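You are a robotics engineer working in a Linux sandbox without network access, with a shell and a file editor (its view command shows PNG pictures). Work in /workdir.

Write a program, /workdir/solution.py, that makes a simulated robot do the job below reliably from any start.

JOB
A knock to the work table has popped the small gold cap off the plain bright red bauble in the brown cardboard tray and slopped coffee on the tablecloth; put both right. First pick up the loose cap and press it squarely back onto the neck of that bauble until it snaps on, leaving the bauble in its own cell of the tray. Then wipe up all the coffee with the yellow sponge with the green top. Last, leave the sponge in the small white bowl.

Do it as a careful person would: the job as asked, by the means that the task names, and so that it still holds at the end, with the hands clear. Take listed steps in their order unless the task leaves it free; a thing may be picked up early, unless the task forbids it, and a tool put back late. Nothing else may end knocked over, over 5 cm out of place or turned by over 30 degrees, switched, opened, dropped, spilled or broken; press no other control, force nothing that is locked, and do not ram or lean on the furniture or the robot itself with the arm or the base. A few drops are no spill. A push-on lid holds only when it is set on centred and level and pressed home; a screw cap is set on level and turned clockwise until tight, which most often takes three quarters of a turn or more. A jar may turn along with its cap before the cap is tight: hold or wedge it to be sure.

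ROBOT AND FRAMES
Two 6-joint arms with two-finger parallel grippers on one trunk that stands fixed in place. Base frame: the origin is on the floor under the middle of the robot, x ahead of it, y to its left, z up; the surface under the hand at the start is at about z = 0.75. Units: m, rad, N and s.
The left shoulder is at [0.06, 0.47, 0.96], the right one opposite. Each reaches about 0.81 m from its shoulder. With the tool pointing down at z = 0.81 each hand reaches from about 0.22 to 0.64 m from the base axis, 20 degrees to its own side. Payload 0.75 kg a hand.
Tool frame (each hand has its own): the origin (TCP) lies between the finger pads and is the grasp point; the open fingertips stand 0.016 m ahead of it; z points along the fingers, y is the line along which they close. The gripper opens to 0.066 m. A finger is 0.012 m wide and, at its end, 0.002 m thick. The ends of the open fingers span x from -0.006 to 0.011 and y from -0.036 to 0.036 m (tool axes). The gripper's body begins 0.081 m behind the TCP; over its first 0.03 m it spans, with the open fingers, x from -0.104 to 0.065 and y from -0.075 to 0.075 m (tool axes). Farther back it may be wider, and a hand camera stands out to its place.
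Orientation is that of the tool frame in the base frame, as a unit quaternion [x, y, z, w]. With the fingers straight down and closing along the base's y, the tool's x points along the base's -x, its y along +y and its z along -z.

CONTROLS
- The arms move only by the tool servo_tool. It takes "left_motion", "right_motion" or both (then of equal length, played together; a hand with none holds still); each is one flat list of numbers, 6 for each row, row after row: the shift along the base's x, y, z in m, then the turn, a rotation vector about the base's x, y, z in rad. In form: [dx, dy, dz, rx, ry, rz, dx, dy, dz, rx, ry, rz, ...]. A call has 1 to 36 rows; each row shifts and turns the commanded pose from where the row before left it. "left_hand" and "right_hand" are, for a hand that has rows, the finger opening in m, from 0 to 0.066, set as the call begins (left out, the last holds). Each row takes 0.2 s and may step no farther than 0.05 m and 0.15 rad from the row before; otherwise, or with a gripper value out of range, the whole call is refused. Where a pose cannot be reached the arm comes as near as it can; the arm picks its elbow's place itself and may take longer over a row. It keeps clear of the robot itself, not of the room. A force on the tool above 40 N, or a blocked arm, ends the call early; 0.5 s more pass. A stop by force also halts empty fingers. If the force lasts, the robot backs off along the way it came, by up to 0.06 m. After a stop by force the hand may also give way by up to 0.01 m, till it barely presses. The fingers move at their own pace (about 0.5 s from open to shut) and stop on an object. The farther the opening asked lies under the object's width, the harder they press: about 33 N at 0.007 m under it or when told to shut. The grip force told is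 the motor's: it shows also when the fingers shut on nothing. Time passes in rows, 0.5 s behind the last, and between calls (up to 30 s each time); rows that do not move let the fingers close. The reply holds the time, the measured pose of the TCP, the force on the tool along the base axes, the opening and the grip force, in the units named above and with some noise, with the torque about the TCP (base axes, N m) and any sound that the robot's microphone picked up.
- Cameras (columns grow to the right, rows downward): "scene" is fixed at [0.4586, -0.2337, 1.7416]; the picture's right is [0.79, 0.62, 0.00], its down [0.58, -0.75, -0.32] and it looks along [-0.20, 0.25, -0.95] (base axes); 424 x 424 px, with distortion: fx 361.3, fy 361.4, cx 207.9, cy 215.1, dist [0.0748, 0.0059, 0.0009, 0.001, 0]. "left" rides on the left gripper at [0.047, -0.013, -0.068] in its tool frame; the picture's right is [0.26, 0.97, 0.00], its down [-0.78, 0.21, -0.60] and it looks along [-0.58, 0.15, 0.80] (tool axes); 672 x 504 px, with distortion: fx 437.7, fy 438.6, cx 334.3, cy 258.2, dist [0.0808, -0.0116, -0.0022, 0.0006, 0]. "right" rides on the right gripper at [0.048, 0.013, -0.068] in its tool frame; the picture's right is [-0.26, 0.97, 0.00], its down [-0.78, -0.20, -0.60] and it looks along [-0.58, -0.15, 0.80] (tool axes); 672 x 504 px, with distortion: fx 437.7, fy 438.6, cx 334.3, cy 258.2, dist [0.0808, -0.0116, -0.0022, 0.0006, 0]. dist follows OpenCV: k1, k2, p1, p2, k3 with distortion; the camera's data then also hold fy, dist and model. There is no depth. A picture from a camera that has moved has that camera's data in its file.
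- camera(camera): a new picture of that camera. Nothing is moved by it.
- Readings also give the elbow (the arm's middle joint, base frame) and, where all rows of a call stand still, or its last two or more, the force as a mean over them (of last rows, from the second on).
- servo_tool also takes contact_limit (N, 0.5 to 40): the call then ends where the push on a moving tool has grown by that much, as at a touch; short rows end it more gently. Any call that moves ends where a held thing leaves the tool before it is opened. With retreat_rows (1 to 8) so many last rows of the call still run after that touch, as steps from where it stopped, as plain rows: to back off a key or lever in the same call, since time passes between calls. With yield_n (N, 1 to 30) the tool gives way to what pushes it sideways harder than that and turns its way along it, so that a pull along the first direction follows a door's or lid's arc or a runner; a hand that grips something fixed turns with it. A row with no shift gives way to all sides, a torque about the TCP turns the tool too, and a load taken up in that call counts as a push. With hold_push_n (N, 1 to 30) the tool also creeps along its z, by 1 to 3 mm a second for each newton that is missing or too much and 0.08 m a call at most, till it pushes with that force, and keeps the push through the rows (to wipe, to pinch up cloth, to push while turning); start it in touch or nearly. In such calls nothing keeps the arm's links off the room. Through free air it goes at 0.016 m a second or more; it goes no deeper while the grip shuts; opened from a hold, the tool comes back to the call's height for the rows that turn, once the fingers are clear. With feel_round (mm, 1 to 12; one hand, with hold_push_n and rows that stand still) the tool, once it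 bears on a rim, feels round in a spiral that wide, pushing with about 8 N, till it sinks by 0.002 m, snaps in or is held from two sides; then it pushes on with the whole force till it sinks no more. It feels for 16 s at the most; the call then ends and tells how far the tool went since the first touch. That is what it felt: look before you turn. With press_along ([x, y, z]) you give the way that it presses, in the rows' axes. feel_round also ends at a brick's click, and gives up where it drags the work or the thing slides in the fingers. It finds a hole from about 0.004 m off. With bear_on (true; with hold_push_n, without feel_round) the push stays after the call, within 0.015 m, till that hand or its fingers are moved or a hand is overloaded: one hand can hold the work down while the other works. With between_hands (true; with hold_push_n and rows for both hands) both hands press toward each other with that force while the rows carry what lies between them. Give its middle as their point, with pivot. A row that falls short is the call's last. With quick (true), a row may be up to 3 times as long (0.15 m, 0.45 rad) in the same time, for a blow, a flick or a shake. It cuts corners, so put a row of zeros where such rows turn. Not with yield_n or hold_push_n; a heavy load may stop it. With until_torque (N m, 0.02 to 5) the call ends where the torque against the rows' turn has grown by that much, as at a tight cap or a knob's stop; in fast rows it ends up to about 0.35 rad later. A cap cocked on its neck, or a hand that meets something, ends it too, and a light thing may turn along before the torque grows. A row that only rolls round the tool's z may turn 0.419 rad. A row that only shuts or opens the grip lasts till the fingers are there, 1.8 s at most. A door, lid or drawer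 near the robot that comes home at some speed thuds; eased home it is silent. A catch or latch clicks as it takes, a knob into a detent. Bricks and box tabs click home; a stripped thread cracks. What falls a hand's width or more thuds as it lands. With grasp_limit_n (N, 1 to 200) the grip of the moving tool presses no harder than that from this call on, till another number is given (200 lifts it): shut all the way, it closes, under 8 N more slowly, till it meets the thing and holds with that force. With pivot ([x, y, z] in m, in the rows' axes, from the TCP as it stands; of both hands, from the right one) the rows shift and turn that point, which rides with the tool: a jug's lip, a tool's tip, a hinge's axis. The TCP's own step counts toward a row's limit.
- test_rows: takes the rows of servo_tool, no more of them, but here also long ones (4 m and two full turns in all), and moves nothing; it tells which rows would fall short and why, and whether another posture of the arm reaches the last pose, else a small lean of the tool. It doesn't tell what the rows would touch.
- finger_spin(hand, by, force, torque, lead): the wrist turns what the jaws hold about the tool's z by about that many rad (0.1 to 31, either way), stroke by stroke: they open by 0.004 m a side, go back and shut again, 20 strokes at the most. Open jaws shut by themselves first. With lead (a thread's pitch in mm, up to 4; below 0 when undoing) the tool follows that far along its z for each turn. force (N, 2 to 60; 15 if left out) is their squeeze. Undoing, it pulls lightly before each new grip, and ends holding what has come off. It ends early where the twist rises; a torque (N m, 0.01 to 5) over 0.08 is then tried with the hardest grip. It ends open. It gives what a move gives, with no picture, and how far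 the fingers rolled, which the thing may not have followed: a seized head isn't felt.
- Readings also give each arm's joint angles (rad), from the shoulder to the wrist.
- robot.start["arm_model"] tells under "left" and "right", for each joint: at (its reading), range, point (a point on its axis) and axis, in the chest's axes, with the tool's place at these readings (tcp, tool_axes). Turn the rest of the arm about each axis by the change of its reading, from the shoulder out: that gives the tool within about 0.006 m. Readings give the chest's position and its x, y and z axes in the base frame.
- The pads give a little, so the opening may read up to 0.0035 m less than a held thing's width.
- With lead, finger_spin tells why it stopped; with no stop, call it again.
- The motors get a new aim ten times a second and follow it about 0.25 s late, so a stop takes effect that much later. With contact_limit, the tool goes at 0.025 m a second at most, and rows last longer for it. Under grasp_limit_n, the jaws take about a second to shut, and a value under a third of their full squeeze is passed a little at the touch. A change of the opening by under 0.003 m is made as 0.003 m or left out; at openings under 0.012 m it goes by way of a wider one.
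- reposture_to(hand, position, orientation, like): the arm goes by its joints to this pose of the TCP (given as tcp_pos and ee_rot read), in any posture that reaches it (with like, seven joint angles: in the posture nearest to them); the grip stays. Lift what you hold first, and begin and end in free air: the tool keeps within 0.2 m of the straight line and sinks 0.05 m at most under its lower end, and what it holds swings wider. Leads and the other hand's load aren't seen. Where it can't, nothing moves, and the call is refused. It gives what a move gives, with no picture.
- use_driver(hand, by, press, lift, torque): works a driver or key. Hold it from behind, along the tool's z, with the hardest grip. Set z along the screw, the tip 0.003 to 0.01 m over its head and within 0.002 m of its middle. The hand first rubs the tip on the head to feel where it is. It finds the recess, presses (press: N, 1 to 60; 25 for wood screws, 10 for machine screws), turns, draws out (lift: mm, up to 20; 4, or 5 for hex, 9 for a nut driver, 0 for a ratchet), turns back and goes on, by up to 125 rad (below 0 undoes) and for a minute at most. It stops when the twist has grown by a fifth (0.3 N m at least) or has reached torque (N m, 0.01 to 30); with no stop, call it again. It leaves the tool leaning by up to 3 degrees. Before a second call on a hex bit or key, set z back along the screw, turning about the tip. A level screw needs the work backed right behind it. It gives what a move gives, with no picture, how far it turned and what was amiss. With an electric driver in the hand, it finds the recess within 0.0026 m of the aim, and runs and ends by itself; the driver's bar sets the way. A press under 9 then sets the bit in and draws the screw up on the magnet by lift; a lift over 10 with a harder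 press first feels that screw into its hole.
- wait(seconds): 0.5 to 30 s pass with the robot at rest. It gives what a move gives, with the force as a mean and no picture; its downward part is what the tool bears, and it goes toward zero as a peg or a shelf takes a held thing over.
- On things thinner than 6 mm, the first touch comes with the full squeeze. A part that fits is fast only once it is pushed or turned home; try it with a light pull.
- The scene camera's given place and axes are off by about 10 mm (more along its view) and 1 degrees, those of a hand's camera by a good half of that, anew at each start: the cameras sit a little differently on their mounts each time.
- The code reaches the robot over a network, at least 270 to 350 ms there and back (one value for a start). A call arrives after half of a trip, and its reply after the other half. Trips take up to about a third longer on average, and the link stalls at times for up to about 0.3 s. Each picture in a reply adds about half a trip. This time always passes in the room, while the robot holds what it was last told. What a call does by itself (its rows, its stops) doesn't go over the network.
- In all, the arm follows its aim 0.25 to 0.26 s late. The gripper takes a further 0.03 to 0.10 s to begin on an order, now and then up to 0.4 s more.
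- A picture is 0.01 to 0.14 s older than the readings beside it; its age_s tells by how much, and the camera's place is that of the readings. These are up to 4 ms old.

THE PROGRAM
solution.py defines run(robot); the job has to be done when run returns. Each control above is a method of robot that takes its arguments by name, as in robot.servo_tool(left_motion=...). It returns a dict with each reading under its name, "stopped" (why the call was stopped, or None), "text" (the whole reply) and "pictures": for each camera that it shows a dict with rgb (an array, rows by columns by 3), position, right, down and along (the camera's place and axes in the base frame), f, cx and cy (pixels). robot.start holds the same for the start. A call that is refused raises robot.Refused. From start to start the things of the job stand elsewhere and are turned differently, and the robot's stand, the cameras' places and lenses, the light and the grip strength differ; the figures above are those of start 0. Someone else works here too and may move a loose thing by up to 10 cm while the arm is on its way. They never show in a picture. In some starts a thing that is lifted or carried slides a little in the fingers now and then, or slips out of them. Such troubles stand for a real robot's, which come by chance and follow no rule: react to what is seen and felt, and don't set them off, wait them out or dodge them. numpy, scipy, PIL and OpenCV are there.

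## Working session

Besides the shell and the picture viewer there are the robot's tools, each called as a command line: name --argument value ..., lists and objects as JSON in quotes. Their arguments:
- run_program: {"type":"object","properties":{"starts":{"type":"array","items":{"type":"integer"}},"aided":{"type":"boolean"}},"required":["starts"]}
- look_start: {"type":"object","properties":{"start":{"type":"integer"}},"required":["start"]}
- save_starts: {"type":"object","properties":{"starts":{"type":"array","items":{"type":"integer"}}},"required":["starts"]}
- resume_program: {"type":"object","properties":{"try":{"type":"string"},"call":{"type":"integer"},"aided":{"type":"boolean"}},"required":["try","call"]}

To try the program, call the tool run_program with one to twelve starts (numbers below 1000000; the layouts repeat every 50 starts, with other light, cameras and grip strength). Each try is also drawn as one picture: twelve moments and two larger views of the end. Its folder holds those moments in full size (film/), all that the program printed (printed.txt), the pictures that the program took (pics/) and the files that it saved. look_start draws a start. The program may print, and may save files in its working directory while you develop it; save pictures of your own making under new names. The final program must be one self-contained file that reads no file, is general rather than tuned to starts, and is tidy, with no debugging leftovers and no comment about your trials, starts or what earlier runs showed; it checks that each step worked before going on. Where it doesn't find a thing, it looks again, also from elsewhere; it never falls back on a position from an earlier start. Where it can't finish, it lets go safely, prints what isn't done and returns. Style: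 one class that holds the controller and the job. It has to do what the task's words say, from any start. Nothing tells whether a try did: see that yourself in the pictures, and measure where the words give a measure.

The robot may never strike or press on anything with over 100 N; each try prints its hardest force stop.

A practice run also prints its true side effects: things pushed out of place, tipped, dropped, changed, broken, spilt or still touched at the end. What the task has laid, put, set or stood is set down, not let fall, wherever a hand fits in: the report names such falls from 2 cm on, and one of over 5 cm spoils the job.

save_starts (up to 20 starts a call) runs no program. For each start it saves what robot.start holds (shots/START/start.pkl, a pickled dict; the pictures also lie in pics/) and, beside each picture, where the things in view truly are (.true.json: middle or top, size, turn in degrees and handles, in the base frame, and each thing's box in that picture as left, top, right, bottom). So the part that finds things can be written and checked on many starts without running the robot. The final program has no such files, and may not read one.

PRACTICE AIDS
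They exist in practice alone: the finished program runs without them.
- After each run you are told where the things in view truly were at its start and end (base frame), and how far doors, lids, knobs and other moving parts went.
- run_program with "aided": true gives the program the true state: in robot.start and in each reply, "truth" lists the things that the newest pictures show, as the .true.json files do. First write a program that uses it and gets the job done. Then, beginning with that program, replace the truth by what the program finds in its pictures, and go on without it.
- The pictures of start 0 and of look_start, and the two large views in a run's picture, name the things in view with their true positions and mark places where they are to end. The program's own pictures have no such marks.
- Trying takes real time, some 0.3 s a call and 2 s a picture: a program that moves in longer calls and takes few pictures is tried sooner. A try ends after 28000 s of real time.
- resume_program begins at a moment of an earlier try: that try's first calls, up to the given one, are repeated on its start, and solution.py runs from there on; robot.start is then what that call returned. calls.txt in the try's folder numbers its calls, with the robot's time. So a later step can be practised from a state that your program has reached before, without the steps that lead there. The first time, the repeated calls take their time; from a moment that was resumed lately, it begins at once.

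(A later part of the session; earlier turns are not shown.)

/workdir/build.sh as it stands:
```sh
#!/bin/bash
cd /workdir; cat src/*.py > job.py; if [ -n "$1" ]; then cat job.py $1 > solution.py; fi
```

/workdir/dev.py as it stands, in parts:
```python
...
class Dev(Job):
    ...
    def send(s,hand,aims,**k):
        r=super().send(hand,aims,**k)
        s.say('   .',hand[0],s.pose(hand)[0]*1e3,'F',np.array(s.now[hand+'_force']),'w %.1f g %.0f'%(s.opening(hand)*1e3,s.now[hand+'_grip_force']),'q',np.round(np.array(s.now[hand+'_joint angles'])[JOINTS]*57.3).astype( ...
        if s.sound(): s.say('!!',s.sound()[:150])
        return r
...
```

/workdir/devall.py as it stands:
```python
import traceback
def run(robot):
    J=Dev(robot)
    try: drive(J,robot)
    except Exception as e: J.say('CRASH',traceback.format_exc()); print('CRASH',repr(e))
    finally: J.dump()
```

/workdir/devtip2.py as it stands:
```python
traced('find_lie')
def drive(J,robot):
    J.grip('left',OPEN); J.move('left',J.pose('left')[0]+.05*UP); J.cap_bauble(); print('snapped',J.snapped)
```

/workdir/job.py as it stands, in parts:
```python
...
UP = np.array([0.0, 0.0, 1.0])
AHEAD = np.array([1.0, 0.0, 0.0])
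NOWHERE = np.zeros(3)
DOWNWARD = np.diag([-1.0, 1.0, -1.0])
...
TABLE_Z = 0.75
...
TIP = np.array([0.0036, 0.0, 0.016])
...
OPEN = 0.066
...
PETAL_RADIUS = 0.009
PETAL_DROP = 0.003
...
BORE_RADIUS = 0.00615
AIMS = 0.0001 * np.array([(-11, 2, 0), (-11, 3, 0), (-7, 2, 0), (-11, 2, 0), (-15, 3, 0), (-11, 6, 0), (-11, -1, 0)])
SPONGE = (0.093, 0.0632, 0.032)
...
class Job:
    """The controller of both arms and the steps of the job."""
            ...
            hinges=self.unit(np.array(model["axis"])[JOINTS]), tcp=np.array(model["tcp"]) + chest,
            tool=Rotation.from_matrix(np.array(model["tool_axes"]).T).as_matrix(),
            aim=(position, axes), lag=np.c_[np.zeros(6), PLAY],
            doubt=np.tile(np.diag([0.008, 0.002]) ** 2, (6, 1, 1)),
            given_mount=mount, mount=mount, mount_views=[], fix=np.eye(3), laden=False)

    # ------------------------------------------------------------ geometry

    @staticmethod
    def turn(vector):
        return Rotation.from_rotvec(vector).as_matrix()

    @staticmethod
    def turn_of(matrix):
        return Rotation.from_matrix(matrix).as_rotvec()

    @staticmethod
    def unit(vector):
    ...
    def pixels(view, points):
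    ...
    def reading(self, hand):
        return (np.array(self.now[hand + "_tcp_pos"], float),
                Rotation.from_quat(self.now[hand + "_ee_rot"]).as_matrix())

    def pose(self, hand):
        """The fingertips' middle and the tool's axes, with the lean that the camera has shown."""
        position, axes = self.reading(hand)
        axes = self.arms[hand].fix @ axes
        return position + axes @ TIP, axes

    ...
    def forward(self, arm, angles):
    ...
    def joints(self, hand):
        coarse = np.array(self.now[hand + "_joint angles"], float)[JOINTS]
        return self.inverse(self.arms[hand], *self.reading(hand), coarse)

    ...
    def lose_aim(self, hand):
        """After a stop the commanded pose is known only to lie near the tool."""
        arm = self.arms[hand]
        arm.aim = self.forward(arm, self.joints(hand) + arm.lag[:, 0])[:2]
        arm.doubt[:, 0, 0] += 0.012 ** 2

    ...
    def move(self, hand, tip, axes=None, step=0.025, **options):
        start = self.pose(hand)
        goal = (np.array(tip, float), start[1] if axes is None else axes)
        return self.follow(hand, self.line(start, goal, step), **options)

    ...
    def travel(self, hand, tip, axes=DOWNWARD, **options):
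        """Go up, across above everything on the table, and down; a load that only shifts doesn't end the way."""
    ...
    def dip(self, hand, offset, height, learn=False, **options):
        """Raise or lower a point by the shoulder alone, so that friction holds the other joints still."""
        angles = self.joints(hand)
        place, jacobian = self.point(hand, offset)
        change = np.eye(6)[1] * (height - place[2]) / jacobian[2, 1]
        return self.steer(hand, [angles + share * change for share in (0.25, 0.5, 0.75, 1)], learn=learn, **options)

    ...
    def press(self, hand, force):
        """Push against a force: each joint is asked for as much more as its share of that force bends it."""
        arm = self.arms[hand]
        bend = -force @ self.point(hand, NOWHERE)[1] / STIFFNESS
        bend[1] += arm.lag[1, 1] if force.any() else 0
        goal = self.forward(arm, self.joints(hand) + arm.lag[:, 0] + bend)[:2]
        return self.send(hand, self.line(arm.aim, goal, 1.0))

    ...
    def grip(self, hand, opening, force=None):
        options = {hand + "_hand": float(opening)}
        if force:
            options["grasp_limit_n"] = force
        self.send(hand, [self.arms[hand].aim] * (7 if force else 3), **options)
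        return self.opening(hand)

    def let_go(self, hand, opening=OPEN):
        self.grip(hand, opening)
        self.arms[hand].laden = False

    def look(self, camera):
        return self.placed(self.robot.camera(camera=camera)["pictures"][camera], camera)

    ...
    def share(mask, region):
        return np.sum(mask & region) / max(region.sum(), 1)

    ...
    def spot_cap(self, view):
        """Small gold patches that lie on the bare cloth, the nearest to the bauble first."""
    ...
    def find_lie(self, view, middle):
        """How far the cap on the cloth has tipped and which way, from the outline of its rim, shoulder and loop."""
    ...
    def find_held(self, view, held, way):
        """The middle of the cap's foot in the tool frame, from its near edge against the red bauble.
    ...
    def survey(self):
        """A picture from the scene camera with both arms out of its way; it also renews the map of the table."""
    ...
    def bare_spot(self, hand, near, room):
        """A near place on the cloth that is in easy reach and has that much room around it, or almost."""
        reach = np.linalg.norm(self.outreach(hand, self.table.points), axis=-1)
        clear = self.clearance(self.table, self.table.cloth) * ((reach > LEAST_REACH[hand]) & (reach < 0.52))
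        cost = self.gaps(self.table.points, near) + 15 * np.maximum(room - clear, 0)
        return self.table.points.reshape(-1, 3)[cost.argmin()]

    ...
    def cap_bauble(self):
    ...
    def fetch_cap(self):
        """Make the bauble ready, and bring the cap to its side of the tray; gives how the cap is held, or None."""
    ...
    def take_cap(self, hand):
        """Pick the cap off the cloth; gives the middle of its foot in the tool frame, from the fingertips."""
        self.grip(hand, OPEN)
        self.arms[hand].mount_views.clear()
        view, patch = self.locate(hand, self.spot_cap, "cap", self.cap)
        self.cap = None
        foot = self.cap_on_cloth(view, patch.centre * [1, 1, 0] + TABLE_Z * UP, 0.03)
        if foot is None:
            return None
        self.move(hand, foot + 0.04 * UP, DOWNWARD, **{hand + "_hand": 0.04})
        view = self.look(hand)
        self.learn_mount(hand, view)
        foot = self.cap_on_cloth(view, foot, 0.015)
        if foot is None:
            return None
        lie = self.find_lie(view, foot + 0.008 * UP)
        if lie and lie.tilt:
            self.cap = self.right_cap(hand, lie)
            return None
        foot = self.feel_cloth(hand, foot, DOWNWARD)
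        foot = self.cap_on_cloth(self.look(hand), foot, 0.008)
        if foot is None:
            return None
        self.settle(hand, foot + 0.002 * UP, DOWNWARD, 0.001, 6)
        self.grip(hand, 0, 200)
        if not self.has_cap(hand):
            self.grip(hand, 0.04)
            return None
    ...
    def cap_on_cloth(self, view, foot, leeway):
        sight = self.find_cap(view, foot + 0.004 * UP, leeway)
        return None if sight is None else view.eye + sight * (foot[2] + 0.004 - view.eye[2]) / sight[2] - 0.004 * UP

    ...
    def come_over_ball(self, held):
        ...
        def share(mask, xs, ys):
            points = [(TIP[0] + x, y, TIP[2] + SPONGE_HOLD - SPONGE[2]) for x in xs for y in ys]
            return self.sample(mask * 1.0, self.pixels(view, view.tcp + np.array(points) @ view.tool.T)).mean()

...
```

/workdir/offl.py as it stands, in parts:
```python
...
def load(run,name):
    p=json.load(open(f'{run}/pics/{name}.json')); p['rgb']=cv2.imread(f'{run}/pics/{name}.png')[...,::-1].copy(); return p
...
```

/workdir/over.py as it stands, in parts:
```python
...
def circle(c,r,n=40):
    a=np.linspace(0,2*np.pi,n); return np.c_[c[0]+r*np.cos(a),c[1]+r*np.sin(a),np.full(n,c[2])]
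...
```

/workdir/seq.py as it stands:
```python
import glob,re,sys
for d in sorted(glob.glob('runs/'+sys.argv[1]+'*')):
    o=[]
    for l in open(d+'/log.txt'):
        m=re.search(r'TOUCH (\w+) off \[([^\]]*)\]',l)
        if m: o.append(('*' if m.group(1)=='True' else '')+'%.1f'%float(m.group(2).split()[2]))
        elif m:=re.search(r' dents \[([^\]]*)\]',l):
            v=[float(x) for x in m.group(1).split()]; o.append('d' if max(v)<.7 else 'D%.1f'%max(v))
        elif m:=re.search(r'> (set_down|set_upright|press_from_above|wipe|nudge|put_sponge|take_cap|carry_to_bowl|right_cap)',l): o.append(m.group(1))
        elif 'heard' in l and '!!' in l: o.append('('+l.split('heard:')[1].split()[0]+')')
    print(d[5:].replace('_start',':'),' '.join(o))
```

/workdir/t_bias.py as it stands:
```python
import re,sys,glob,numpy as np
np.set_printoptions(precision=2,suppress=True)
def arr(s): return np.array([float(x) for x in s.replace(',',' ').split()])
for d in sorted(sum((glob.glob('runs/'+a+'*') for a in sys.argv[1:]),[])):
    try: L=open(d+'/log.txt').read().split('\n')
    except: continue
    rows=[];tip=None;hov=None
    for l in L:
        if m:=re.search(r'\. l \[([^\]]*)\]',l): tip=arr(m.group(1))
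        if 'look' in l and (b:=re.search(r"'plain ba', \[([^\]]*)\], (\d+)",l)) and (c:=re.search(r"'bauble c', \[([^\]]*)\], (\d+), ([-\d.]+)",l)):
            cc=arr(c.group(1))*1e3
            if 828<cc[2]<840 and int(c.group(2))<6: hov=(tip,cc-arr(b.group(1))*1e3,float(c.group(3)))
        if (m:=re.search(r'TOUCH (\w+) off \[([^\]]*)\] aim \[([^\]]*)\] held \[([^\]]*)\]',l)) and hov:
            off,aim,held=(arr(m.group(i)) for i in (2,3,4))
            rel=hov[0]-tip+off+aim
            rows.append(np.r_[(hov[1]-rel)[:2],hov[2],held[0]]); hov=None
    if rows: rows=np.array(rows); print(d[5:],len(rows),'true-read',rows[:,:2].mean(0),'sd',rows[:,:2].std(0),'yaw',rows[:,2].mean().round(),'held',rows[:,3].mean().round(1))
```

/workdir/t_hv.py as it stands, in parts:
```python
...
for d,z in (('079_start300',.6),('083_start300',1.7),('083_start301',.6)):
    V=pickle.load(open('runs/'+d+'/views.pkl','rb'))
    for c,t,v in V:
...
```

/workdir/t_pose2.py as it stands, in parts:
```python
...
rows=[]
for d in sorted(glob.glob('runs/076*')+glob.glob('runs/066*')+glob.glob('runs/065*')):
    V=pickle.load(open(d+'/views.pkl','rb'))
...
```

```bash
cd /workdir; cat > devq.py <<'E'
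def drive(J,robot):
    h='left'; J.survey(); p=J.bare_spot(h,np.array([.37,.40,.75]),.07); print(p)
    def wander():
        for d in ((0,0,.08),(.04,0,.05),(-.03,.03,.07),(0,-.03,.04),(.03,.02,.08),(0,0,.03)): J.move(h,p+np.array(d),DOWNWARD)
        print('lag',J.arms[h].lag[:,0]*1e3,'miss',(J.pose(h)[0]-p)*1e3)
    J.travel(h,p+.08*UP); wander(); wander()
    for k in (dict(contact_limit=15),dict(contact_limit=15),{},{}):
        J.move(h,p+.01*UP,DOWNWARD)
        J.move(h,p-.06*UP,DOWNWARD,.004,learn=False,**k); print(J.now['stopped'][:330] if J.now['stopped'] else None,(J.pose(h)[0]-p)*1e3,J.now['left_force'])
        J.send(h,[J.arms[h].aim]*5); print('  rest',(J.pose(h)[0]-p)*1e3,J.now['left_force'])
        wander()
E
cat devbase.py devall.py devq.py > dev.py; ./build.sh dev.py
```

```text
(no output)
```

run_program --starts '[301]' --aided true

```text
start 301: the program ran to its end; ended at 133 s after 52 calls; force stops 2, the hardest at 52 N; side effects: sponge was laid on the spill, not wiped over it; picture: runs/085_start301/film.png
truly, at the start (base frame, m): plain bauble middle [0.324, 0.278, 0.786], turned -90.0 degrees; sponge middle [0.263, -0.196, 0.766]; weighing bowl middle [0.414, -0.275, 0.774], turned -98.0 degrees; bauble cap middle [0.324, 0.134, 0.823], turned -90.0 degrees; bauble cap middle [0.324, 0.206, 0.823], turned -90.0 degrees; bauble cap middle [0.396, 0.134, 0.823], turned -90.0 degrees; bauble cap middle [0.396, 0.206, 0.823], turned -90.0 degrees; bauble cap middle [0.324, 0.062, 0.823], turned -90.0 degrees; plain bauble middle [0.324, 0.134, 0.786], turned -90.0 degrees; plain bauble middle [0.324, 0.206, 0.786], turned -90.0 degrees; bauble cap middle [0.396, 0.278, 0.823], turned -90.0 degrees;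 plain bauble middle [0.396, 0.134, 0.786], turned -90.0 degrees; plain bauble middle [0.396, 0.206, 0.786], turned -90.0 degrees; plain bauble middle [0.324, 0.062, 0.786], turned -90.0 degrees; bauble tray middle [0.36, 0.17, 0.764], turned -90.0 degrees; plain bauble middle [0.396, 0.278, 0.786], turned -90.0 degrees
truly, at the end (base frame, m): plain bauble middle [0.324, 0.278, 0.786], turned -90.0 degrees; sponge middle [0.263, -0.196, 0.766]; weighing bowl middle [0.414, -0.275, 0.774], turned -98.0 degrees; plain bauble middle [0.396, 0.278, 0.786], turned -90.0 degrees; bauble cap middle [0.396, 0.278, 0.823], turned -90.0 degrees; white print blank middle [0.495, 0.46, 0.751], turned -90.0 degrees; plain bauble middle [0.396, 0.206, 0.786], turned -90.0 degrees; bauble cap middle [0.396, 0.206, 0.823], turned -90.0 degrees; plain bauble middle [0.324, 0.206, 0.786], turned -90.0 degrees; bauble cap middle [0.324, 0.206, 0.823], turned -90.0 degrees; clear acrylic blank middle [0.495, 0.235, 0.751], turned -90.0 degrees; bauble tray middle [0.36, 0.17, 0.764], turned -90.0 degrees; plain bauble middle [0.396, 0.134, 0.786], turned -90.0 degrees; bauble cap middle [0.396, 0.134, 0.823], turned -90.0 degrees; plain bauble middle [0.324, 0.134, 0.786], turned -90.0 degrees; bauble cap middle [0.324, 0.134, 0.823], turned -90.0 degrees
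truly, parts that move: kitchen scale tare button slides from 0 (shut) to 2 (open) mm: -0 at the start, -0 to -0 on the way, -0 at the end; engraver switch slides from 0 (shut) to 14 (open) mm: 0 at the start, 0 to 0 on the way, 0 at the end; start key slides from 0 (shut) to 2 (open) mm: -0 at the start, -0 to -0 on the way, -0 at the end; cash box lid turns from 0 (shut) to 105 (open) degrees: -0 at the start, -0 to -0 on the way, -0 at the end
[0.4 0.4 0.8]
lag [  8.5  10.3 -15.1 -17.   -3.6  17.6] miss [-1.2  3.  30.6]
lag [  7.3  10.8 -15.7 -18.1  -3.3  17.7] miss [-1.7  0.2 30.4]
stopped in row 7 (left hand): the force on the tool changed by as much as was asked; the commanded pose now lies on the row's line, as far along as the tool got [-0.6 -0.3 -0.6] [0.2, -0.2, 3.2]
  rest [-0.6 -0.4 -0.5] [-1.0, -0.5, 1.4]
lag [  5.8   6.2 -17.4 -15.6  -4.7  26.8] miss [-2.2 -0.1 30.2]
stopped in row 7 (left hand): the force on the tool changed by as much as was asked; the commanded pose now lies on the row's line, as far along as the tool got [-0.2 -0.9 -0.4] [-0.9, 1.2, 3.3]
  rest [-0.3 -0.9 -0.3] [0.0, 1.3, 0.5]
lag [  6.6   1.4 -15.9 -12.8 -13.6  34.6] miss [-2.1  0.4 30.2]
stopped in row 9 (left hand): the force on the tool passed its limit at 52 N (the readings are from after the stop); the commanded pose is now the measured one [-0.5 -0.2 -0.4] [0.6, 1.9, 5.8]
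  rest [-0.5 -0.2 -0.3] [0.4, 1.0, 4.2]
lag [  6.6  -7.4 -19.2 -11.7 -12.   34. ] miss [-1.3 -0.5 29. ]
stopped in row 9 (left hand): the force on the tool passed its limit at 52 N (the readings are from after the stop); the commanded pose is now the measured one [ 1.8 -0.5 -0.5] [0.7, -0.5, 5.2]
  rest [ 1.7 -0.5 -0.5] [0.0, 0.0, 3.7]
lag [  8.2 -13.2 -20.1 -16.  -13.8  47.8] miss [-0.6 -0.4 29.6]
```

```bash
cd /workdir; grep -n "lose_aim" src/*.py; python - <<'E'
p='src/15_arm.py'; s=open(p).read()
s=s.replace('''        arm.aim = self.forward(arm, self.joints(hand) + arm.lag[:, 0])[:2]
        arm.doubt''','''        arm.aim, arm.lag[:, 0] = self.reading(hand), 0
        arm.doubt''')
s=s.replace('"""After a stop the commanded pose is known only to lie near the tool."""','"""After a stop the commanded pose is known only to lie near the tool, so the offsets are learnt anew."""')
open(p,'w').write(s)
p='src/00_head.py'; s=open(p).read()
s=s.replace('''AIMS = 0.0001 * np.array([(-11, 2, 0), (-11, 3, 0), (-7, 2, 0), (-11, 2, 0), (-15, 3, 0), (-11, 6, 0), (-11, -1, 0)])''',
'''AIMS = 0.0001 * np.array([(-11, 2, 0), (-11, 3, 0), (-7, 2, 0), (-11, 2, 0), (-15, 3, 0), (-11, 6, 0), (-11, -1, 0),
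                          (1, 2, 0), (-22, 2, 0), (-4, 11, 0), (-17, -7, 0), (-4, -7, 0), (-17, 11, 0)])''')
open(p,'w').write(s)
p='src/40_cap.py'; s=open(p).read()
s=s.replace('''        self.move(hand, foot + 0.04 * UP, DOWNWARD, **{hand + "_hand": 0.04})
        view = self.look(hand)
''','''        hemmed_in = self.is_hemmed_in(view, foot)
        self.move(hand, foot + 0.04 * UP, DOWNWARD, **{hand + "_hand": 0.04})
        view = self.look(hand)
''')
s=s.replace('''        if lie and lie.tilt:
''','''        if lie and lie.tilt:
            if hemmed_in:
                raise RuntimeError("the cap has tipped over where the fingers have no room")
''')
open(p,'w').write(s)
p='src/25_plan.py'; s=open(p).read()
s=s.replace('''    @staticmethod
    def is_green(''','''    def is_hemmed_in(self, view, place):
        """Whether anything but bare cloth lies where the fingers would come down around a small thing."""
        plan = self.plan(view, TABLE_Z, 0.002, place[:2], (0.08, 0.08))
        distance = np.linalg.norm(plan.points - place, axis=-1)
        return self.share(plan.cloth, plan.seen & (distance > 0.02) & (distance < 0.032)) < 0.9

    @staticmethod
    def is_green(''')
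open(p,'w').write(s)
E
cat src/*.py > job.py; cat > t_hem.py <<'E'
import pickle,glob
from job import *
J=Job.__new__(Job); J.ball=np.array([.35,.3,.784]); o=[]
for d in sorted(glob.glob('runs/07[69]*')+glob.glob('runs/083*')+glob.glob('runs/066*')):
    try: V=pickle.load(open(d+'/views.pkl','rb'))
    except: continue
    for (c,t,v),(c2,t2,v2) in zip(V,V[1:]):
        if c==c2=='left' and v.opening>.06 and abs(v2.opening-.04)<.003 and v2.tcp[2]<.815:
            p=J.spot_cap(v)[0]; foot=J.cap_on_cloth(v,p.centre*[1,1,0]+.75*UP,.03)
            plan=J.plan(v,TABLE_Z,.002,foot[:2],(.08,.08)); D=np.linalg.norm(plan.points-foot,axis=-1)
            l=J.find_lie(v2,J.cap_on_cloth(v2,foot,.015)+.008*UP)
            o.append('%s %.2f t%.1f'%(d[5:].replace('_start',':'),J.share(plan.cloth,plan.seen&(D>.02)&(D<.032)),l.tilt))
print(', '.join(o))
E
python t_hem.py
```

```text
src/05_init.py:31:                self.lose_aim(hand)
src/15_arm.py:56:                self.lose_aim(hand)
src/15_arm.py:60:    def lose_aim(self, hand):
066:332 1.00 t0.0, 066:334 1.00 t0.0, 066:335 1.00 t0.0, 066:336 1.00 t0.0, 066:337 1.00 t0.0, 066:338 1.00 t0.0, 066:339 1.00 t0.0, 066:340 1.00 t0.0, 066:341 1.00 t0.0, 066:342 1.00 t0.0, 066:343 1.00 t0.0, 076:320 1.00 t0.0, 076:356 1.00 t0.0, 076:363 1.00 t0.0, 076:369 1.00 t0.0, 079:300 1.00 t2.1, 079:300 1.00 t0.0, 083:300 1.00 t0.0, 083:301 1.00 t0.0, 083:309 1.00 t0.0, 083:351 1.00 t0.0
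```

```bash
cd /workdir; cat devbase.py devall.py devtip2.py > dev.py; ./build.sh dev.py; python -c "import solution"; awk 'length>120' job.py
```

```text
(no output)
```

resume_program --try "070_start301" --call 41 --aided true

```text
start 301: the program ran to its end; ended at 1144 s after 534 calls; force stops 0; side effects: sponge was laid on the spill, not wiped over it; picture: runs/086_start301/film.png
truly, at the start (base frame, m): plain bauble middle [0.324, 0.278, 0.786], turned -90.0 degrees; sponge middle [0.263, -0.196, 0.766]; weighing bowl middle [0.414, -0.275, 0.774], turned -98.0 degrees; bauble cap middle [0.324, 0.134, 0.823], turned -90.0 degrees; bauble cap middle [0.324, 0.206, 0.823], turned -90.0 degrees; bauble cap middle [0.396, 0.134, 0.823], turned -90.0 degrees; bauble cap middle [0.396, 0.206, 0.823], turned -90.0 degrees; bauble cap middle [0.324, 0.062, 0.823], turned -90.0 degrees; plain bauble middle [0.324, 0.134, 0.786], turned -90.0 degrees; plain bauble middle [0.324, 0.206, 0.786], turned -90.0 degrees; bauble cap middle [0.396, 0.278, 0.823], turned -90.0 degrees; plain bauble middle [0.396, 0.134, 0.786], turned -90.0 degrees; plain bauble middle [0.396, 0.206, 0.786], turned -90.0 degrees; plain bauble middle [0.324, 0.062, 0.786], turned -90.0 degrees; bauble tray middle [0.36, 0.17, 0.764], turned -90.0 degrees; plain bauble middle [0.396, 0.278, 0.786], turned -90.0 degrees
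truly, at the end (base frame, m): plain bauble middle [0.323, 0.282, 0.786], turned -104.0 degrees; sponge middle [0.263, -0.196, 0.766]; weighing bowl middle [0.414, -0.275, 0.774], turned -98.0 degrees; bauble cap middle [0.324, 0.282, 0.823], turned -41.0 degrees; bauble cap middle [0.324, 0.206, 0.823], turned -90.0 degrees; bauble cap middle [0.396, 0.278, 0.823], turned -90.0 degrees; bauble cap middle [0.396, 0.206, 0.823], turned -90.0 degrees; plain bauble middle [0.324, 0.206, 0.786], turned -90.0 degrees; plain bauble middle [0.396, 0.278, 0.786], turned -90.0 degrees; plain bauble middle [0.396, 0.206, 0.786], turned -90.0 degrees; bauble cap middle [0.324, 0.134, 0.823], turned -90.0 degrees; bauble tray middle [0.36, 0.17, 0.764], turned -90.0 degrees; bauble cap middle [0.396, 0.134, 0.823], turned -90.0 degrees; plain bauble middle [0.324, 0.134, 0.786], turned -90.0 degrees; plain bauble middle [0.396, 0.134, 0.786], turned -90.0 degrees; clear acrylic blank middle [0.495, 0.235, 0.751], turned -90.0 degrees
truly, parts that move: engraver switch slides from 0 (shut) to 14 (open) mm: 0 at the start, 0 to 0 on the way, 0 at the end; start key slides from 0 (shut) to 2 (open) mm: -0 at the start, -0 to -0 on the way, -0 at the end; heat press switch slides from 0 (shut) to 14 (open) mm: 0 at the start, 0 to 0 on the way, 0 at the end
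snapped True
```

resume_program --try "064_start320" --call 68 --aided true

```text
refused: try: one of 078_start300, 079_start300, 080_start301, 081_start320, 082_start301, 083_start309, 083_start351, 083_start300, 083_start301, 084_start301, 085_start301, 086_start301
```

```bash
cd /workdir; python seq.py 086; python t_bias.py 086; grep -E "TOUCH|take_cap \[" runs/086*/log.txt | cut -c1-110 | tail -42; head -5 runs/081_start320/calls.txt; grep -n "servo_tool" runs/081_start320/calls.txt | sed -n '1p;50,56p'; ls -la runs/086*/
```

```text
086:301 take_cap right_cap take_cap -0.5 -0.5 -0.6 -0.6 -0.7 -0.7 -0.7 -0.4 -0.6 -0.3 -0.4 -0.6 set_down take_cap -0.6 -0.6 -0.4 -0.3 -0.1 -0.6 -0.5 -0.2 0.2 0.2 -0.1 set_down take_cap -0.2 -0.2 -0.5 -0.6 -0.3 -0.1 -0.3 -0.1 -0.5 set_down set_upright set_upright take_cap -0.6 -0.3 -0.3 *-3.7 (snap)
086_start301 36 true-read [-0.36 -0.73] sd [0.88 0.46] yaw -40.0 held -1.3
t224 take_cap [ 1.  -0.   1.2]
t249 TOUCH False off [-0.  -0.5 -0.5] aim [-1.2  0.  35. ] held [-0.9 -0.   1.2] F [-5.6  3.2 10.1]
t265 TOUCH False off [ 0.7 -0.2 -0.5] aim [-1.2 -0.2 35. ] held [-0.9 -0.   1.2] F [-2.7  2.7 11.3]
t292 TOUCH False off [ 0.6 -0.4 -0.6] aim [-0.7 -0.  35. ] held [-0.9 -0.   1.2] F [-9.5  7.9 10. ]
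t311 TOUCH False off [ 0.4 -0.5 -0.6] aim [-1.3  0.4 35. ] held [-0.9 -0.   1.2] F [-7.   6.1 10.6]
t338 TOUCH False off [ 0.  -0.9 -0.7] aim [-1.4  0.4 35. ] held [-0.9 -0.   1.2] F [-8.9  6.3 10.4]
t359 TOUCH False off [ 0.9  0.3 -0.7] aim [-1.2  0.8 35. ] held [-0.9 -0.   1.2] F [-0.5  1.6 11. ]
t376 TOUCH False off [ 0.1 -0.5 -0.7] aim [-0.4  0.1 35. ] held [-1.1 -0.   1.2] F [-8.7  5.9 10.7]
t403 TOUCH False off [ 0.3  0.2 -0.4] aim [ 0.2  0.9 35. ] held [-1.   0.   1.2] F [-3.5  2.6 12.7]
t418 TOUCH False off [ 0.2  0.6 -0.6] aim [-2.2  1.2 35. ] held [-1.   0.   1.2] F [-1.   0.9 11.8]
t445 TOUCH False off [-0.6  0.  -0.3] aim [-0.3  1.7 35. ] held [-1.   0.   1.2] F [-7.7  6.4 10.5]
t472 TOUCH False off [ 0.3  0.2 -0.4] aim [-1.6 -0.4 35. ] held [-1.   0.   1.2] F [-5.8  4.2 10.5]
t499 TOUCH False off [ 0.5 -0.4 -0.6] aim [-0.3 -0.6 35. ] held [-1.   0.   1.2] F [-8.   5.7 12.1]
t555 take_cap [-0.7  0.   0.9]
t577 TOUCH False off [-0.3 -0.1 -0.6] aim [-1.8  1.2 35. ] held [-1.7  0.   0.9] F [-5.9  3.6 10.4]
t594 TOUCH False off [-0.3  0.2 -0.6] aim [-1. -0. 35.] held [-1.7  0.   0.9] F [-2.1  3.  11.6]
t606 TOUCH False off [-0.2 -0.3 -0.4] aim [-0.8  0.4 35. ] held [-1.7  0.   0.9] F [-7.5  5.4 10.9]
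t621 TOUCH False off [-0.1  0.3 -0.3] aim [-0.3  0.3 35. ] held [-1.7  0.   0.9] F [-8.6  7.1 11.4]
t635 TOUCH False off [ 0.6  0.8 -0.1] aim [-0.7  0.5 35. ] held [-1.7  0.   0.9] F [-9.8  8.2 10.2]
t663 TOUCH False off [ 0.7 -0.7 -0.6] aim [-0.7  1.2 35. ] held [-1.7  0.   0.9] F [-8.1  5.7 12.4]
t673 TOUCH False off [ 1.1  0.1 -0.5] aim [ 0.1  1.5 35. ] held [-1.7  0.   0.9] F [-3.9  4.  10.9]
t702 TOUCH False off [ 0.6 -0.1 -0.2] aim [-1.7  1.3 35. ] held [-1.7  0.   0.9] F [-9.8  6.9 10. ]
t715 TOUCH False off [ 0.9 -0.2  0.2] aim [ 0.3  1.2 35. ] held [-1.7  0.   0.9] F [-5.2  3.6 11.9]
t742 TOUCH False off [-0.5 -0.3  0.2] aim [-2.3  1.1 35. ] held [-1.7  0.   0.9] F [-6.7  3.2  9.9]
t757 TOUCH False off [-0.1 -0.3 -0.1] aim [-0.5  1.5 35. ] held [-1.7  0.   0.9] F [-11.5   6.   10.2]
t821 take_cap [ 1.  -0.   1.2]
t839 TOUCH False off [ 0.2 -0.2 -0.2] aim [-0.1 -0.9 35. ] held [-1.  -0.   1.2] F [-3.3  2.1 11. ]
t853 TOUCH False off [-0.3 -0.5 -0.2] aim [ 1.2 -0.9 35. ] held [-1.  -0.   1.2] F [-8.6  7.5 10. ]
t868 TOUCH False off [-0.4 -0.2 -0.5] aim [-0.2  1.1 35. ] held [-1.  -0.   1.2] F [-6.1  4.7 11.3]
t883 TOUCH False off [-0.9 -0.1 -0.6] aim [ 0.4 -0.4 35. ] held [-1.  -0.   1.2] F [-9.   6.3 12.2]
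t899 TOUCH False off [ 0.5 -0.  -0.3] aim [ 0.6 -0.5 35. ] held [-1.  -0.   1.2] F [-8.   6.7  9.5]
t914 TOUCH False off [ 0.2  0.1 -0.1] aim [ 1.  -0.4 35. ] held [-1.  -0.   1.2] F [-6.8  5.5  7.8]
t931 TOUCH False off [ 0.1  0.5 -0.3] aim [ 0.8  0.  34.9] held [-1.  -0.   1.2] F [-5.5  6.1 10.3]
t945 TOUCH False off [ 0.2 -0.2 -0.1] aim [ 0.3  0.3 35. ] held [-1.   0.   1.2] F [-0.8  2.5 10.4]
t958 TOUCH False off [ 0.7 -0.4 -0.5] aim [ 1.1  0.4 34.9] held [-1.   0.   1.2] F [-10.1   6.2  11.8]
t1046 take_cap [0.4 0.  1. ]
t1075 TOUCH False off [-0.4  0.1 -0.6] aim [-0.2 -0.5 35. ] held [-1.2  0.   1. ] F [-5.8  2.8 12.6]
t1090 TOUCH False off [-0.5 -0.2 -0.3] aim [ 1.1 -0.6 35. ] held [-1.6  0.   1. ] F [-3.2  1.3 12. ]
t1102 TOUCH False off [-0.1 -0.2 -0.3] aim [-1.6 -0.2 35. ] held [-1.6  0.   1. ] F [-4.5  3.2 10.8]
t1127 TOUCH True off [-1.1  0.9 -3.7] aim [ 0.6  0.4 35. ] held [-1.5  0.   1. ] F [-4.5  2.8  6.3]
1 4.7 s servo_tool
2 9.7 s servo_tool
3 9.9 s camera
4 11.9 s servo_tool
5 12.2 s camera
1:1 4.7 s servo_tool
78:78 159.7 s servo_tool
80:80 162.9 s servo_tool
82:82 165.7 s servo_tool
84:84 167.7 s servo_tool
85:85 172.3 s servo_tool
87:87 177.0 s servo_tool
89:89 180.1 s servo_tool
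total 111556
drwxr-xr-x   4 agent agent      4096 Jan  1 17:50 .
drwxr-xr-x 251 agent agent     12288 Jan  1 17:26 ..
-rw-r--r--   1 agent agent     12647 Jan  1  1970 calls.txt
drwxr-xr-x   2 agent agent      4096 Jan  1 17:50 film
-rw-r--r--   1 agent agent    814376 Jan  1  1970 film.png
-rw-r--r--   1 agent agent     70892 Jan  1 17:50 log.txt
drwxr-xr-x   2 agent agent     12288 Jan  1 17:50 pics
-rw-r--r--   1 agent agent        13 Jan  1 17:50 printed.txt
-rw-r--r--   1 agent agent     92084 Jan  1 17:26 solution.py
-rw-r--r--   1 agent agent 113190256 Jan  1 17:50 views.pkl
```

```bash
cd /workdir; cat > t_hv.py <<'E'
import pickle,numpy as np,glob,sys
from job import *
np.set_printoptions(precision=2,suppress=True)
J=Job.__new__(Job); ims=[]; top=[]
for d,z,T in (('086_start301',1.2,0),('086_start301',1.2,830),('083_start301',.6,0)):
    V=pickle.load(open('runs/'+d+'/views.pkl','rb'))
    for i,(c,t,v) in enumerate(V):
        if c=='left' and .012<v.opening<.018 and v.tcp[2]<.85 and t>T:
            h=J.find_held(v,np.array([0,0,z/1e3]),AHEAD); print(d,round(t),h*1e3,(v.eye-v.tcp)@v.tool*1e3,v.opening,J.turn_of(v.tool@v.read_tool.T)*1e3,J.turn_of(v.tool@DOWNWARD)*1e3)
            a=np.linspace(-1,1,15); P=J.pixels(v,v.tcp+(TIP+h+PETAL_DROP*UP+PETAL_RADIUS*np.c_[np.cos(a),np.sin(a),0*a])@v.tool.T)
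            x,y=J.pixels(v,v.tcp+v.tool@TIP).astype(int); im=cv2.resize(v.rgb[y-75:y+75,x-75:x+75].copy(),None,fx=3,fy=3,interpolation=cv2.INTER_CUBIC)
            for p in P: cv2.circle(im,tuple(((p-[x-75,y-75]+.5)*3).astype(int).tolist()),2,(0,255,0),-1)
            ims.append(im); break
cv2.imwrite('tmp/a.png',np.hstack(ims)[...,::-1])
E
python t_hv.py; grep -A1 "look.*0.83[2-5]" runs/086*/log.txt | grep look | sed "s/.*'bauble c', //" | head -12 | tr '\n' ' '
```

```text
086_start301 234 [-0.93  0.    1.2 ] [ 47.82 -14.66 -61.17] 0.0145 [ 4.12 26.1   0.01] [10.41  2.57 -0.  ]
086_start301 830 [-0.99  0.    1.2 ] [ 47.68 -14.75 -60.98] 0.0145 [ 2.23 41.39  0.09] [ 2.64 20.91 -6.72]
083_start301 71 [-0.41  0.    0.6 ] [ 47.8  -14.67 -61.14] 0.0149 [ 0.65 21.47 -0.  ] [-4.24 -4.52  2.91]
[0.326, 0.278, 0.833], 0, -36.0)] [0.324, 0.276, 0.833], 2, -36.0)] [0.325, 0.277, 0.834], 2, -37.0)] [0.323, 0.277, 0.833], 1, -37.0)] [0.324, 0.278, 0.834], 2, -37.0)] [0.326, 0.276, 0.834], 2, -37.0)] [0.325, 0.278, 0.833], 3, -38.0)] [0.325, 0.278, 0.834], 2, -38.0)] [0.325, 0.278, 0.832], 1, -39.0)] [0.325, 0.279, 0.834], 1, -39.0)] [0.324, 0.278, 0.833], 1, -39.0)] [0.324, 0.276, 0.834], 2, -39.0)] 
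```

View /workdir/tmp/a.png

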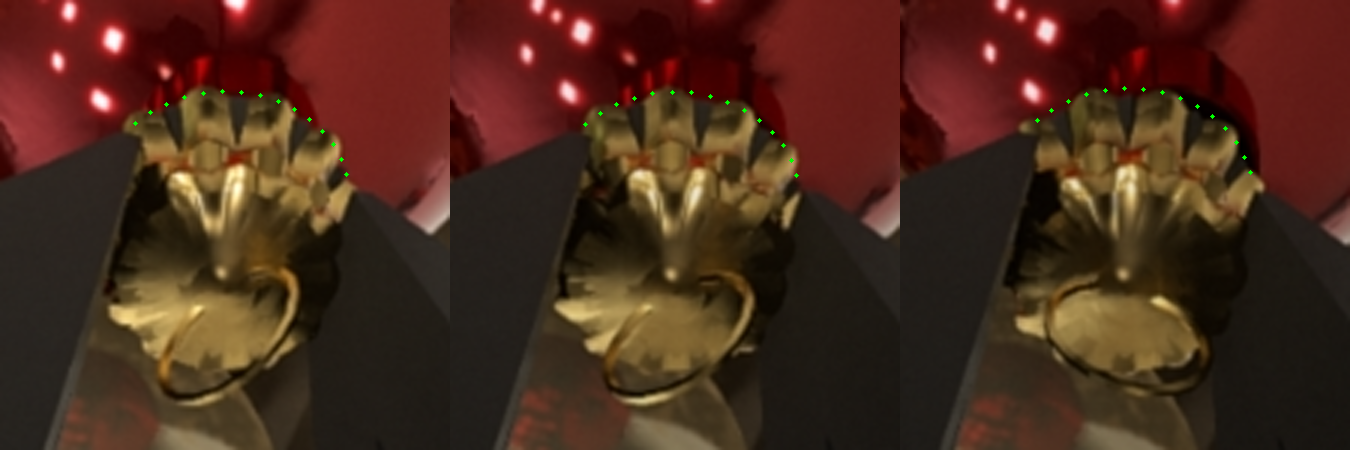

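```bash
cd /workdir; cat > devq.py <<'E'
def drive(J,robot):
    h='left'; J.fetch_cap.__name__; J.grip(h,OPEN); J.come_over_ball(None)
    take=J.take_cap(h); tip,axes=J.pose(h)
    A=J.turn(np.radians(50)*UP)@DOWNWARD
    J.move(h,tip+.01*UP,DOWNWARD); J.move(h,tip+.01*UP,A); J.move(h,tip+.004*UP,A); J.dip(h,NOWHERE,tip[2]-.003,rest=False); J.press(h,NOWHERE); J.let_go(h,.035); J.move(h,tip+.05*UP,A)
    J.cap=tip
    n=[0]; f=J.touch_neck
    def g(*a):
        n[0]+=1
        if n[0]>10: raise SystemError('many')
        return f(*a)
    J.touch_neck=g
    J.cap_bauble(); print('snapped',J.snapped,n)
E
cat devbase.py devall.py devq.py > dev.py; ./build.sh dev.py
```

```text
(no output)
```

run_program --starts '[301,309,368]' --aided true

```text
start 301: the program ran to its end; ended at 154 s after 70 calls; force stops 0; side effects: sponge was laid on the spill, not wiped over it; picture: runs/087_start301/film.png
truly, at the start (base frame, m): plain bauble middle [0.324, 0.278, 0.786], turned -90.0 degrees; sponge middle [0.263, -0.196, 0.766]; weighing bowl middle [0.414, -0.275, 0.774], turned -98.0 degrees; bauble cap middle [0.324, 0.134, 0.823], turned -90.0 degrees; bauble cap middle [0.324, 0.206, 0.823], turned -90.0 degrees; bauble cap middle [0.396, 0.134, 0.823], turned -90.0 degrees; bauble cap middle [0.396, 0.206, 0.823], turned -90.0 degrees; bauble cap middle [0.324, 0.062, 0.823], turned -90.0 degrees; plain bauble middle [0.324, 0.134, 0.786], turned -90.0 degrees; plain bauble middle [0.324, 0.206, 0.786], turned -90.0 degrees; bauble cap middle [0.396, 0.278, 0.823], turned -90.0 degrees; plain bauble middle [0.396, 0.134, 0.786], turned -90.0 degrees; plain bauble middle [0.396, 0.206, 0.786], turned -90.0 degrees; plain bauble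 middle [0.324, 0.062, 0.786], turned -90.0 degrees; bauble tray middle [0.36, 0.17, 0.764], turned -90.0 degrees; plain bauble middle [0.396, 0.278, 0.786], turned -90.0 degrees
truly, at the end (base frame, m): plain bauble middle [0.325, 0.278, 0.786], turned -90.0 degrees; sponge middle [0.263, -0.196, 0.766]; weighing bowl middle [0.414, -0.275, 0.774], turned -98.0 degrees; bauble cap middle [0.325, 0.278, 0.823], turned -40.0 degrees; bauble cap middle [0.324, 0.206, 0.823], turned -90.0 degrees; bauble cap middle [0.396, 0.278, 0.823], turned -90.0 degrees; bauble cap middle [0.396, 0.206, 0.823], turned -90.0 degrees; plain bauble middle [0.324, 0.206, 0.786], turned -90.0 degrees; plain bauble middle [0.396, 0.278, 0.786], turned -90.0 degrees; plain bauble middle [0.396, 0.206, 0.786], turned -90.0 degrees; bauble cap middle [0.324, 0.134, 0.823], turned -90.0 degrees; bauble tray middle [0.36, 0.17, 0.764], turned -90.0 degrees; bauble cap middle [0.396, 0.134, 0.823], turned -90.0 degrees; plain bauble middle [0.324, 0.134, 0.786], turned -90.0 degrees; plain bauble middle [0.396, 0.134, 0.786], turned -90.0 degrees; clear acrylic blank middle [0.495, 0.235, 0.751], turned -90.0 degrees
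truly, parts that move: kitchen scale tare button slides from 0 (shut) to 2 (open) mm: -0 at the start, -0 to -0 on the way, -0 at the end; engraver switch slides from 0 (shut) to 14 (open) mm: 0 at the start, 0 to 0 on the way, 0 at the end; start key slides from 0 (shut) to 2 (open) mm: -0 at the start, -0 to -0 on the way, -0 at the end; cash box lid turns from 0 (shut) to 105 (open) degrees: -0 at the start, -0 to -0 on the way, -0 at the end; turntable switch slides from 0 (shut) to 14 (open) mm: 0 at the start, 0 to 0 on the way, 0 at the end
snapped True [1]

start 309: the program ran to its end; ended at 178 s after 83 calls; force stops 0; side effects: sponge was laid on the spill, not wiped over it; picture: runs/087_start309/film.png
truly, at the start (base frame, m): plain bauble middle [0.374, 0.328, 0.786], turned -90.0 degrees; sponge middle [0.297, -0.223, 0.766]; weighing bowl middle [0.456, -0.22, 0.774], turned 32.0 degrees; bauble cap middle [0.374, 0.256, 0.823], turned -90.0 degrees; bauble cap middle [0.446, 0.256, 0.823], turned -90.0 degrees; bauble cap middle [0.374, 0.184, 0.823], turned -90.0 degrees; bauble cap middle [0.446, 0.184, 0.823], turned -90.0 degrees; bauble cap middle [0.446, 0.328, 0.823], turned -90.0 degrees; plain bauble middle [0.374, 0.256, 0.786], turned -90.0 degrees; plain bauble middle [0.446, 0.256, 0.786], turned -90.0 degrees; bauble cap middle [0.374, 0.112, 0.823], turned -90.0 degrees; plain bauble middle [0.374, 0.184, 0.786], turned -90.0 degrees; plain bauble middle [0.446, 0.184, 0.786], turned -90.0 degrees; engraver switch middle [0.634, 0.337, 0.95], slid to 0.0 (shut 0.0, open 0.014); plain bauble middle [0.446, 0.328, 0.786], turned -90.0 degrees; bauble tray middle [0.41, 0.22, 0.764], turned -90.0 degrees
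truly, at the end (base frame, m): plain bauble middle [0.374, 0.329, 0.786], turned -90.0 degrees; sponge middle [0.297, -0.223, 0.766]; weighing bowl middle [0.456, -0.22, 0.774], turned 32.0 degrees; bauble cap middle [0.375, 0.33, 0.823], turned -41.0 degrees; bauble cap middle [0.374, 0.256, 0.823], turned -90.0 degrees; bauble cap middle [0.446, 0.328, 0.823], turned -90.0 degrees; plain bauble middle [0.374, 0.256, 0.786], turned -90.0 degrees; bauble cap middle [0.446, 0.256, 0.823], turned -90.0 degrees; plain bauble middle [0.446, 0.328, 0.786], turned -90.0 degrees; plain bauble middle [0.446, 0.256, 0.786], turned -90.0 degrees; bauble cap middle [0.374, 0.184, 0.823], turned -90.0 degrees; bauble tray middle [0.41, 0.22, 0.764], turned -90.0 degrees; plain bauble middle [0.374, 0.184, 0.786], turned -90.0 degrees; bauble cap middle [0.446, 0.184, 0.823], turned -90.0 degrees; plain bauble middle [0.446, 0.184, 0.786], turned -90.0 degrees; clear acrylic blank middle [0.545, 0.285, 0.751], turned -90.0 degrees
truly, parts that move: engraver switch slides from 0 (shut) to 14 (open) mm: 0 at the start, 0 to 0 on the way, 0 at the end; kitchen scale tare button slides from 0 (shut) to 2 (open) mm: -0 at the start, -0 to -0 on the way, -0 at the end; turntable switch slides from 0 (shut) to 14 (open) mm: 0 at the start, 0 to 0 on the way, 0 at the end
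snapped True [2]

start 368: the program ran to its end; ended at 183 s after 88 calls; force stops 0; side effects: sponge was laid on the spill, not wiped over it; picture: runs/087_start368/film.png
truly, at the start (base frame, m): plain bauble middle [0.374, 0.278, 0.786], turned -90.0 degrees; sponge middle [0.337, -0.294, 0.766]; weighing bowl middle [0.463, -0.26, 0.774], turned -4.0 degrees; bauble cap middle [0.374, 0.134, 0.823], turned -90.0 degrees; bauble cap middle [0.374, 0.206, 0.823], turned -90.0 degrees; bauble cap middle [0.374, 0.062, 0.823], turned -90.0 degrees; bauble cap middle [0.446, 0.134, 0.823], turned -90.0 degrees; plain bauble middle [0.374, 0.134, 0.786], turned -90.0 degrees; bauble cap middle [0.446, 0.206, 0.823], turned -90.0 degrees; plain bauble middle [0.374, 0.206, 0.786], turned -90.0 degrees; plain bauble middle [0.374, 0.062, 0.786], turned -90.0 degrees; plain bauble middle [0.446, 0.134, 0.786], turned -90.0 degrees; plain bauble middle [0.446, 0.206, 0.786], turned -90.0 degrees; bauble cap middle [0.446, 0.278, 0.823], turned -90.0 degrees; bauble tray middle [0.41, 0.17, 0.764], turned -90.0 degrees; bauble cap middle [0.29, 0.02, 0.759], turned -90.0 degrees
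truly, at the end (base frame, m): plain bauble middle [0.371, 0.277, 0.786], turned -89.0 degrees; sponge middle [0.337, -0.294, 0.766]; weighing bowl middle [0.463, -0.26, 0.774], turned -4.0 degrees; bauble cap middle [0.369, 0.273, 0.823], turned -41.0 degrees; bauble cap middle [0.374, 0.206, 0.823], turned -90.0 degrees; bauble cap middle [0.446, 0.278, 0.823], turned -90.0 degrees; plain bauble middle [0.374, 0.206, 0.786], turned -90.0 degrees; plain bauble middle [0.446, 0.278, 0.786], turned -90.0 degrees; bauble cap middle [0.446, 0.206, 0.823], turned -90.0 degrees; plain bauble middle [0.446, 0.206, 0.786], turned -90.0 degrees; bauble cap middle [0.374, 0.134, 0.823], turned -90.0 degrees; bauble tray middle [0.41, 0.17, 0.764], turned -90.0 degrees; plain bauble middle [0.374, 0.134, 0.786], turned -90.0 degrees; bauble cap middle [0.446, 0.134, 0.823], turned -90.0 degrees; plain bauble middle [0.446, 0.134, 0.786], turned -90.0 degrees; clear acrylic blank middle [0.545, 0.235, 0.751], turned -90.0 degrees
truly, parts that move: kitchen scale tare button slides from 0 (shut) to 2 (open) mm: -0 at the start, -0 to -0 on the way, -0 at the end; engraver switch slides from 0 (shut) to 14 (open) mm: 0 at the start, 0 to 0 on the way, 0 at the end; turntable switch slides from 0 (shut) to 14 (open) mm: 0 at the start, 0 to 0 on the way, 0 at the end
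snapped True [2]
```

```bash
cd /workdir; python t_bias.py 087; cat > t_delta.py <<'E'
import pickle,re,sys
from job import *
np.set_printoptions(precision=2,suppress=True)
for d in sys.argv[1:]:
    V=pickle.load(open(f'runs/{d}/views.pkl','rb')); R=[]
    for l in open(f'runs/{d}/log.txt'):
        if m:=re.search(r'\. l \[([^\]]*)\]',l): tip=np.array(m.group(1).split(),float)
        if m:=re.search(r'look (\d+) left',l):
            v=V[int(m.group(1))][2]
            if .012<v.opening<.018: R.append(np.r_[(v.tcp+v.tool@TIP)*1e3-tip, Job.turn_of(v.tool@v.read_tool.T)[:2]*1e3])
    R=np.array(R); print(d,len(R),R.mean(0),R.std(0))
E
python t_delta.py 086_start301 087_start301 083_start301 079_start300 083_start300; grep -h "find_neck\|find_vert" runs/087_start301/log.txt | cut -c1-70; echo; grep -h "find_neck\|find_vert" runs/086_start301/log.txt | cut -c1-70 | head -16
```

```text
087_start301 1 true-read [ 0.  -0.5] sd [0. 0.] yaw -40.0 held -0.3
087_start309 2 true-read [ 0.9 -0.4] sd [0.4 0.6] yaw -40.0 held 0.4
087_start368 2 true-read [ 0.35 -0.25] sd [0.05 0.55] yaw -41.0 held -0.8
086_start301 76 [-0.87 -0.72  0.21  2.64 24.7 ] [ 0.19  0.17  0.15  1.66 16.17]
087_start301 2 [-0.14  0.05  0.26  1.42 28.7 ] [0.01 0.2  0.05 0.   0.  ]
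083_start301 2 [ 0.06 -0.24  0.07  0.65 21.47] [0.06 0.02 0.06 0.   0.  ]
079_start300 4 [ -0.9   -0.06   0.09   1.19 -13.92] [0.13 0.23 0.03 0.   0.  ]
083_start300 2 [ -0.24   0.01   0.19  -5.22 -12.8 ] [0.12 0.05 0.07 0.   0.  ]
t17 find_vertical {up=[-24.5   4.1 999.7] doubt=0.004716}
t21 find_vertical {up=[  -3.8   -3.4 1000. ] doubt=0.004563}
t35 find_vertical {up=[  7.5  18.3 999.8] doubt=0.007485}
t78 find_vertical {up=[ -6.9 -16.  999.8] doubt=0.004656}
t82 find_vertical {up=[  -1.    -1.6 1000. ] doubt=0.004521}
t85 find_neck {axis=[  -3.8   -7.1 1000. ] share=0.7083}
t92 find_vertical {up=[  5.2  12.4 999.9] doubt=0.009085}
t128 find_neck {axis=[   4.3   -1.4 1000. ] share=0.5556}
t150 find_vertical {up=[  6.   11.  999.9] doubt=0.005072}

t120 find_vertical {up=[-25.5   2.1 999.7] doubt=0.003929}
t124 find_vertical {up=[   2.1   -0.1 1000. ] doubt=0.004253}
t127 find_neck {axis=[ -7.6  -9.1 999.9] share=0.7083}
t139 find_vertical {up=[ 12.1  28.2 999.5] doubt=0.004169}
t191 find_vertical {up=[-13.2 -28.8 999.5] doubt=0.00467}
t194 find_vertical {up=[  -1.5    2.8 1000. ] doubt=0.004111}
t198 find_neck {axis=[ -7.6  -9.4 999.9] share=0.6528}
t203 find_vertical {up=[   0.1   -9.4 1000. ] doubt=0.004566}
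t231 find_neck {axis=[  -1.6   -4.4 1000. ] share=0.7639}
t254 find_neck {axis=[ -3.9 -13.9 999.9] share=0.6667}
t270 find_neck {axis=[   0.7   -6.5 1000. ] share=0.6111}
t297 find_neck {axis=[  -5.2    5.  1000. ] share=0.5556}
t316 find_neck {axis=[   3.6    2.7 1000. ] share=0.4861}
t343 find_neck {axis=[  -1.8    4.9 1000. ] share=0.5833}
t364 find_neck {axis=[ 20.2   6.6 999.8] share=0.5556}
t381 find_neck {axis=[  4.   19.4 999.8] share=0.5}
```

```bash
cd /workdir; rm -f runs/086*/views.pkl; cat devbase.py devall.py devtip2.py > dev.py; ./build.sh dev.py
```

```text
(no output)
```

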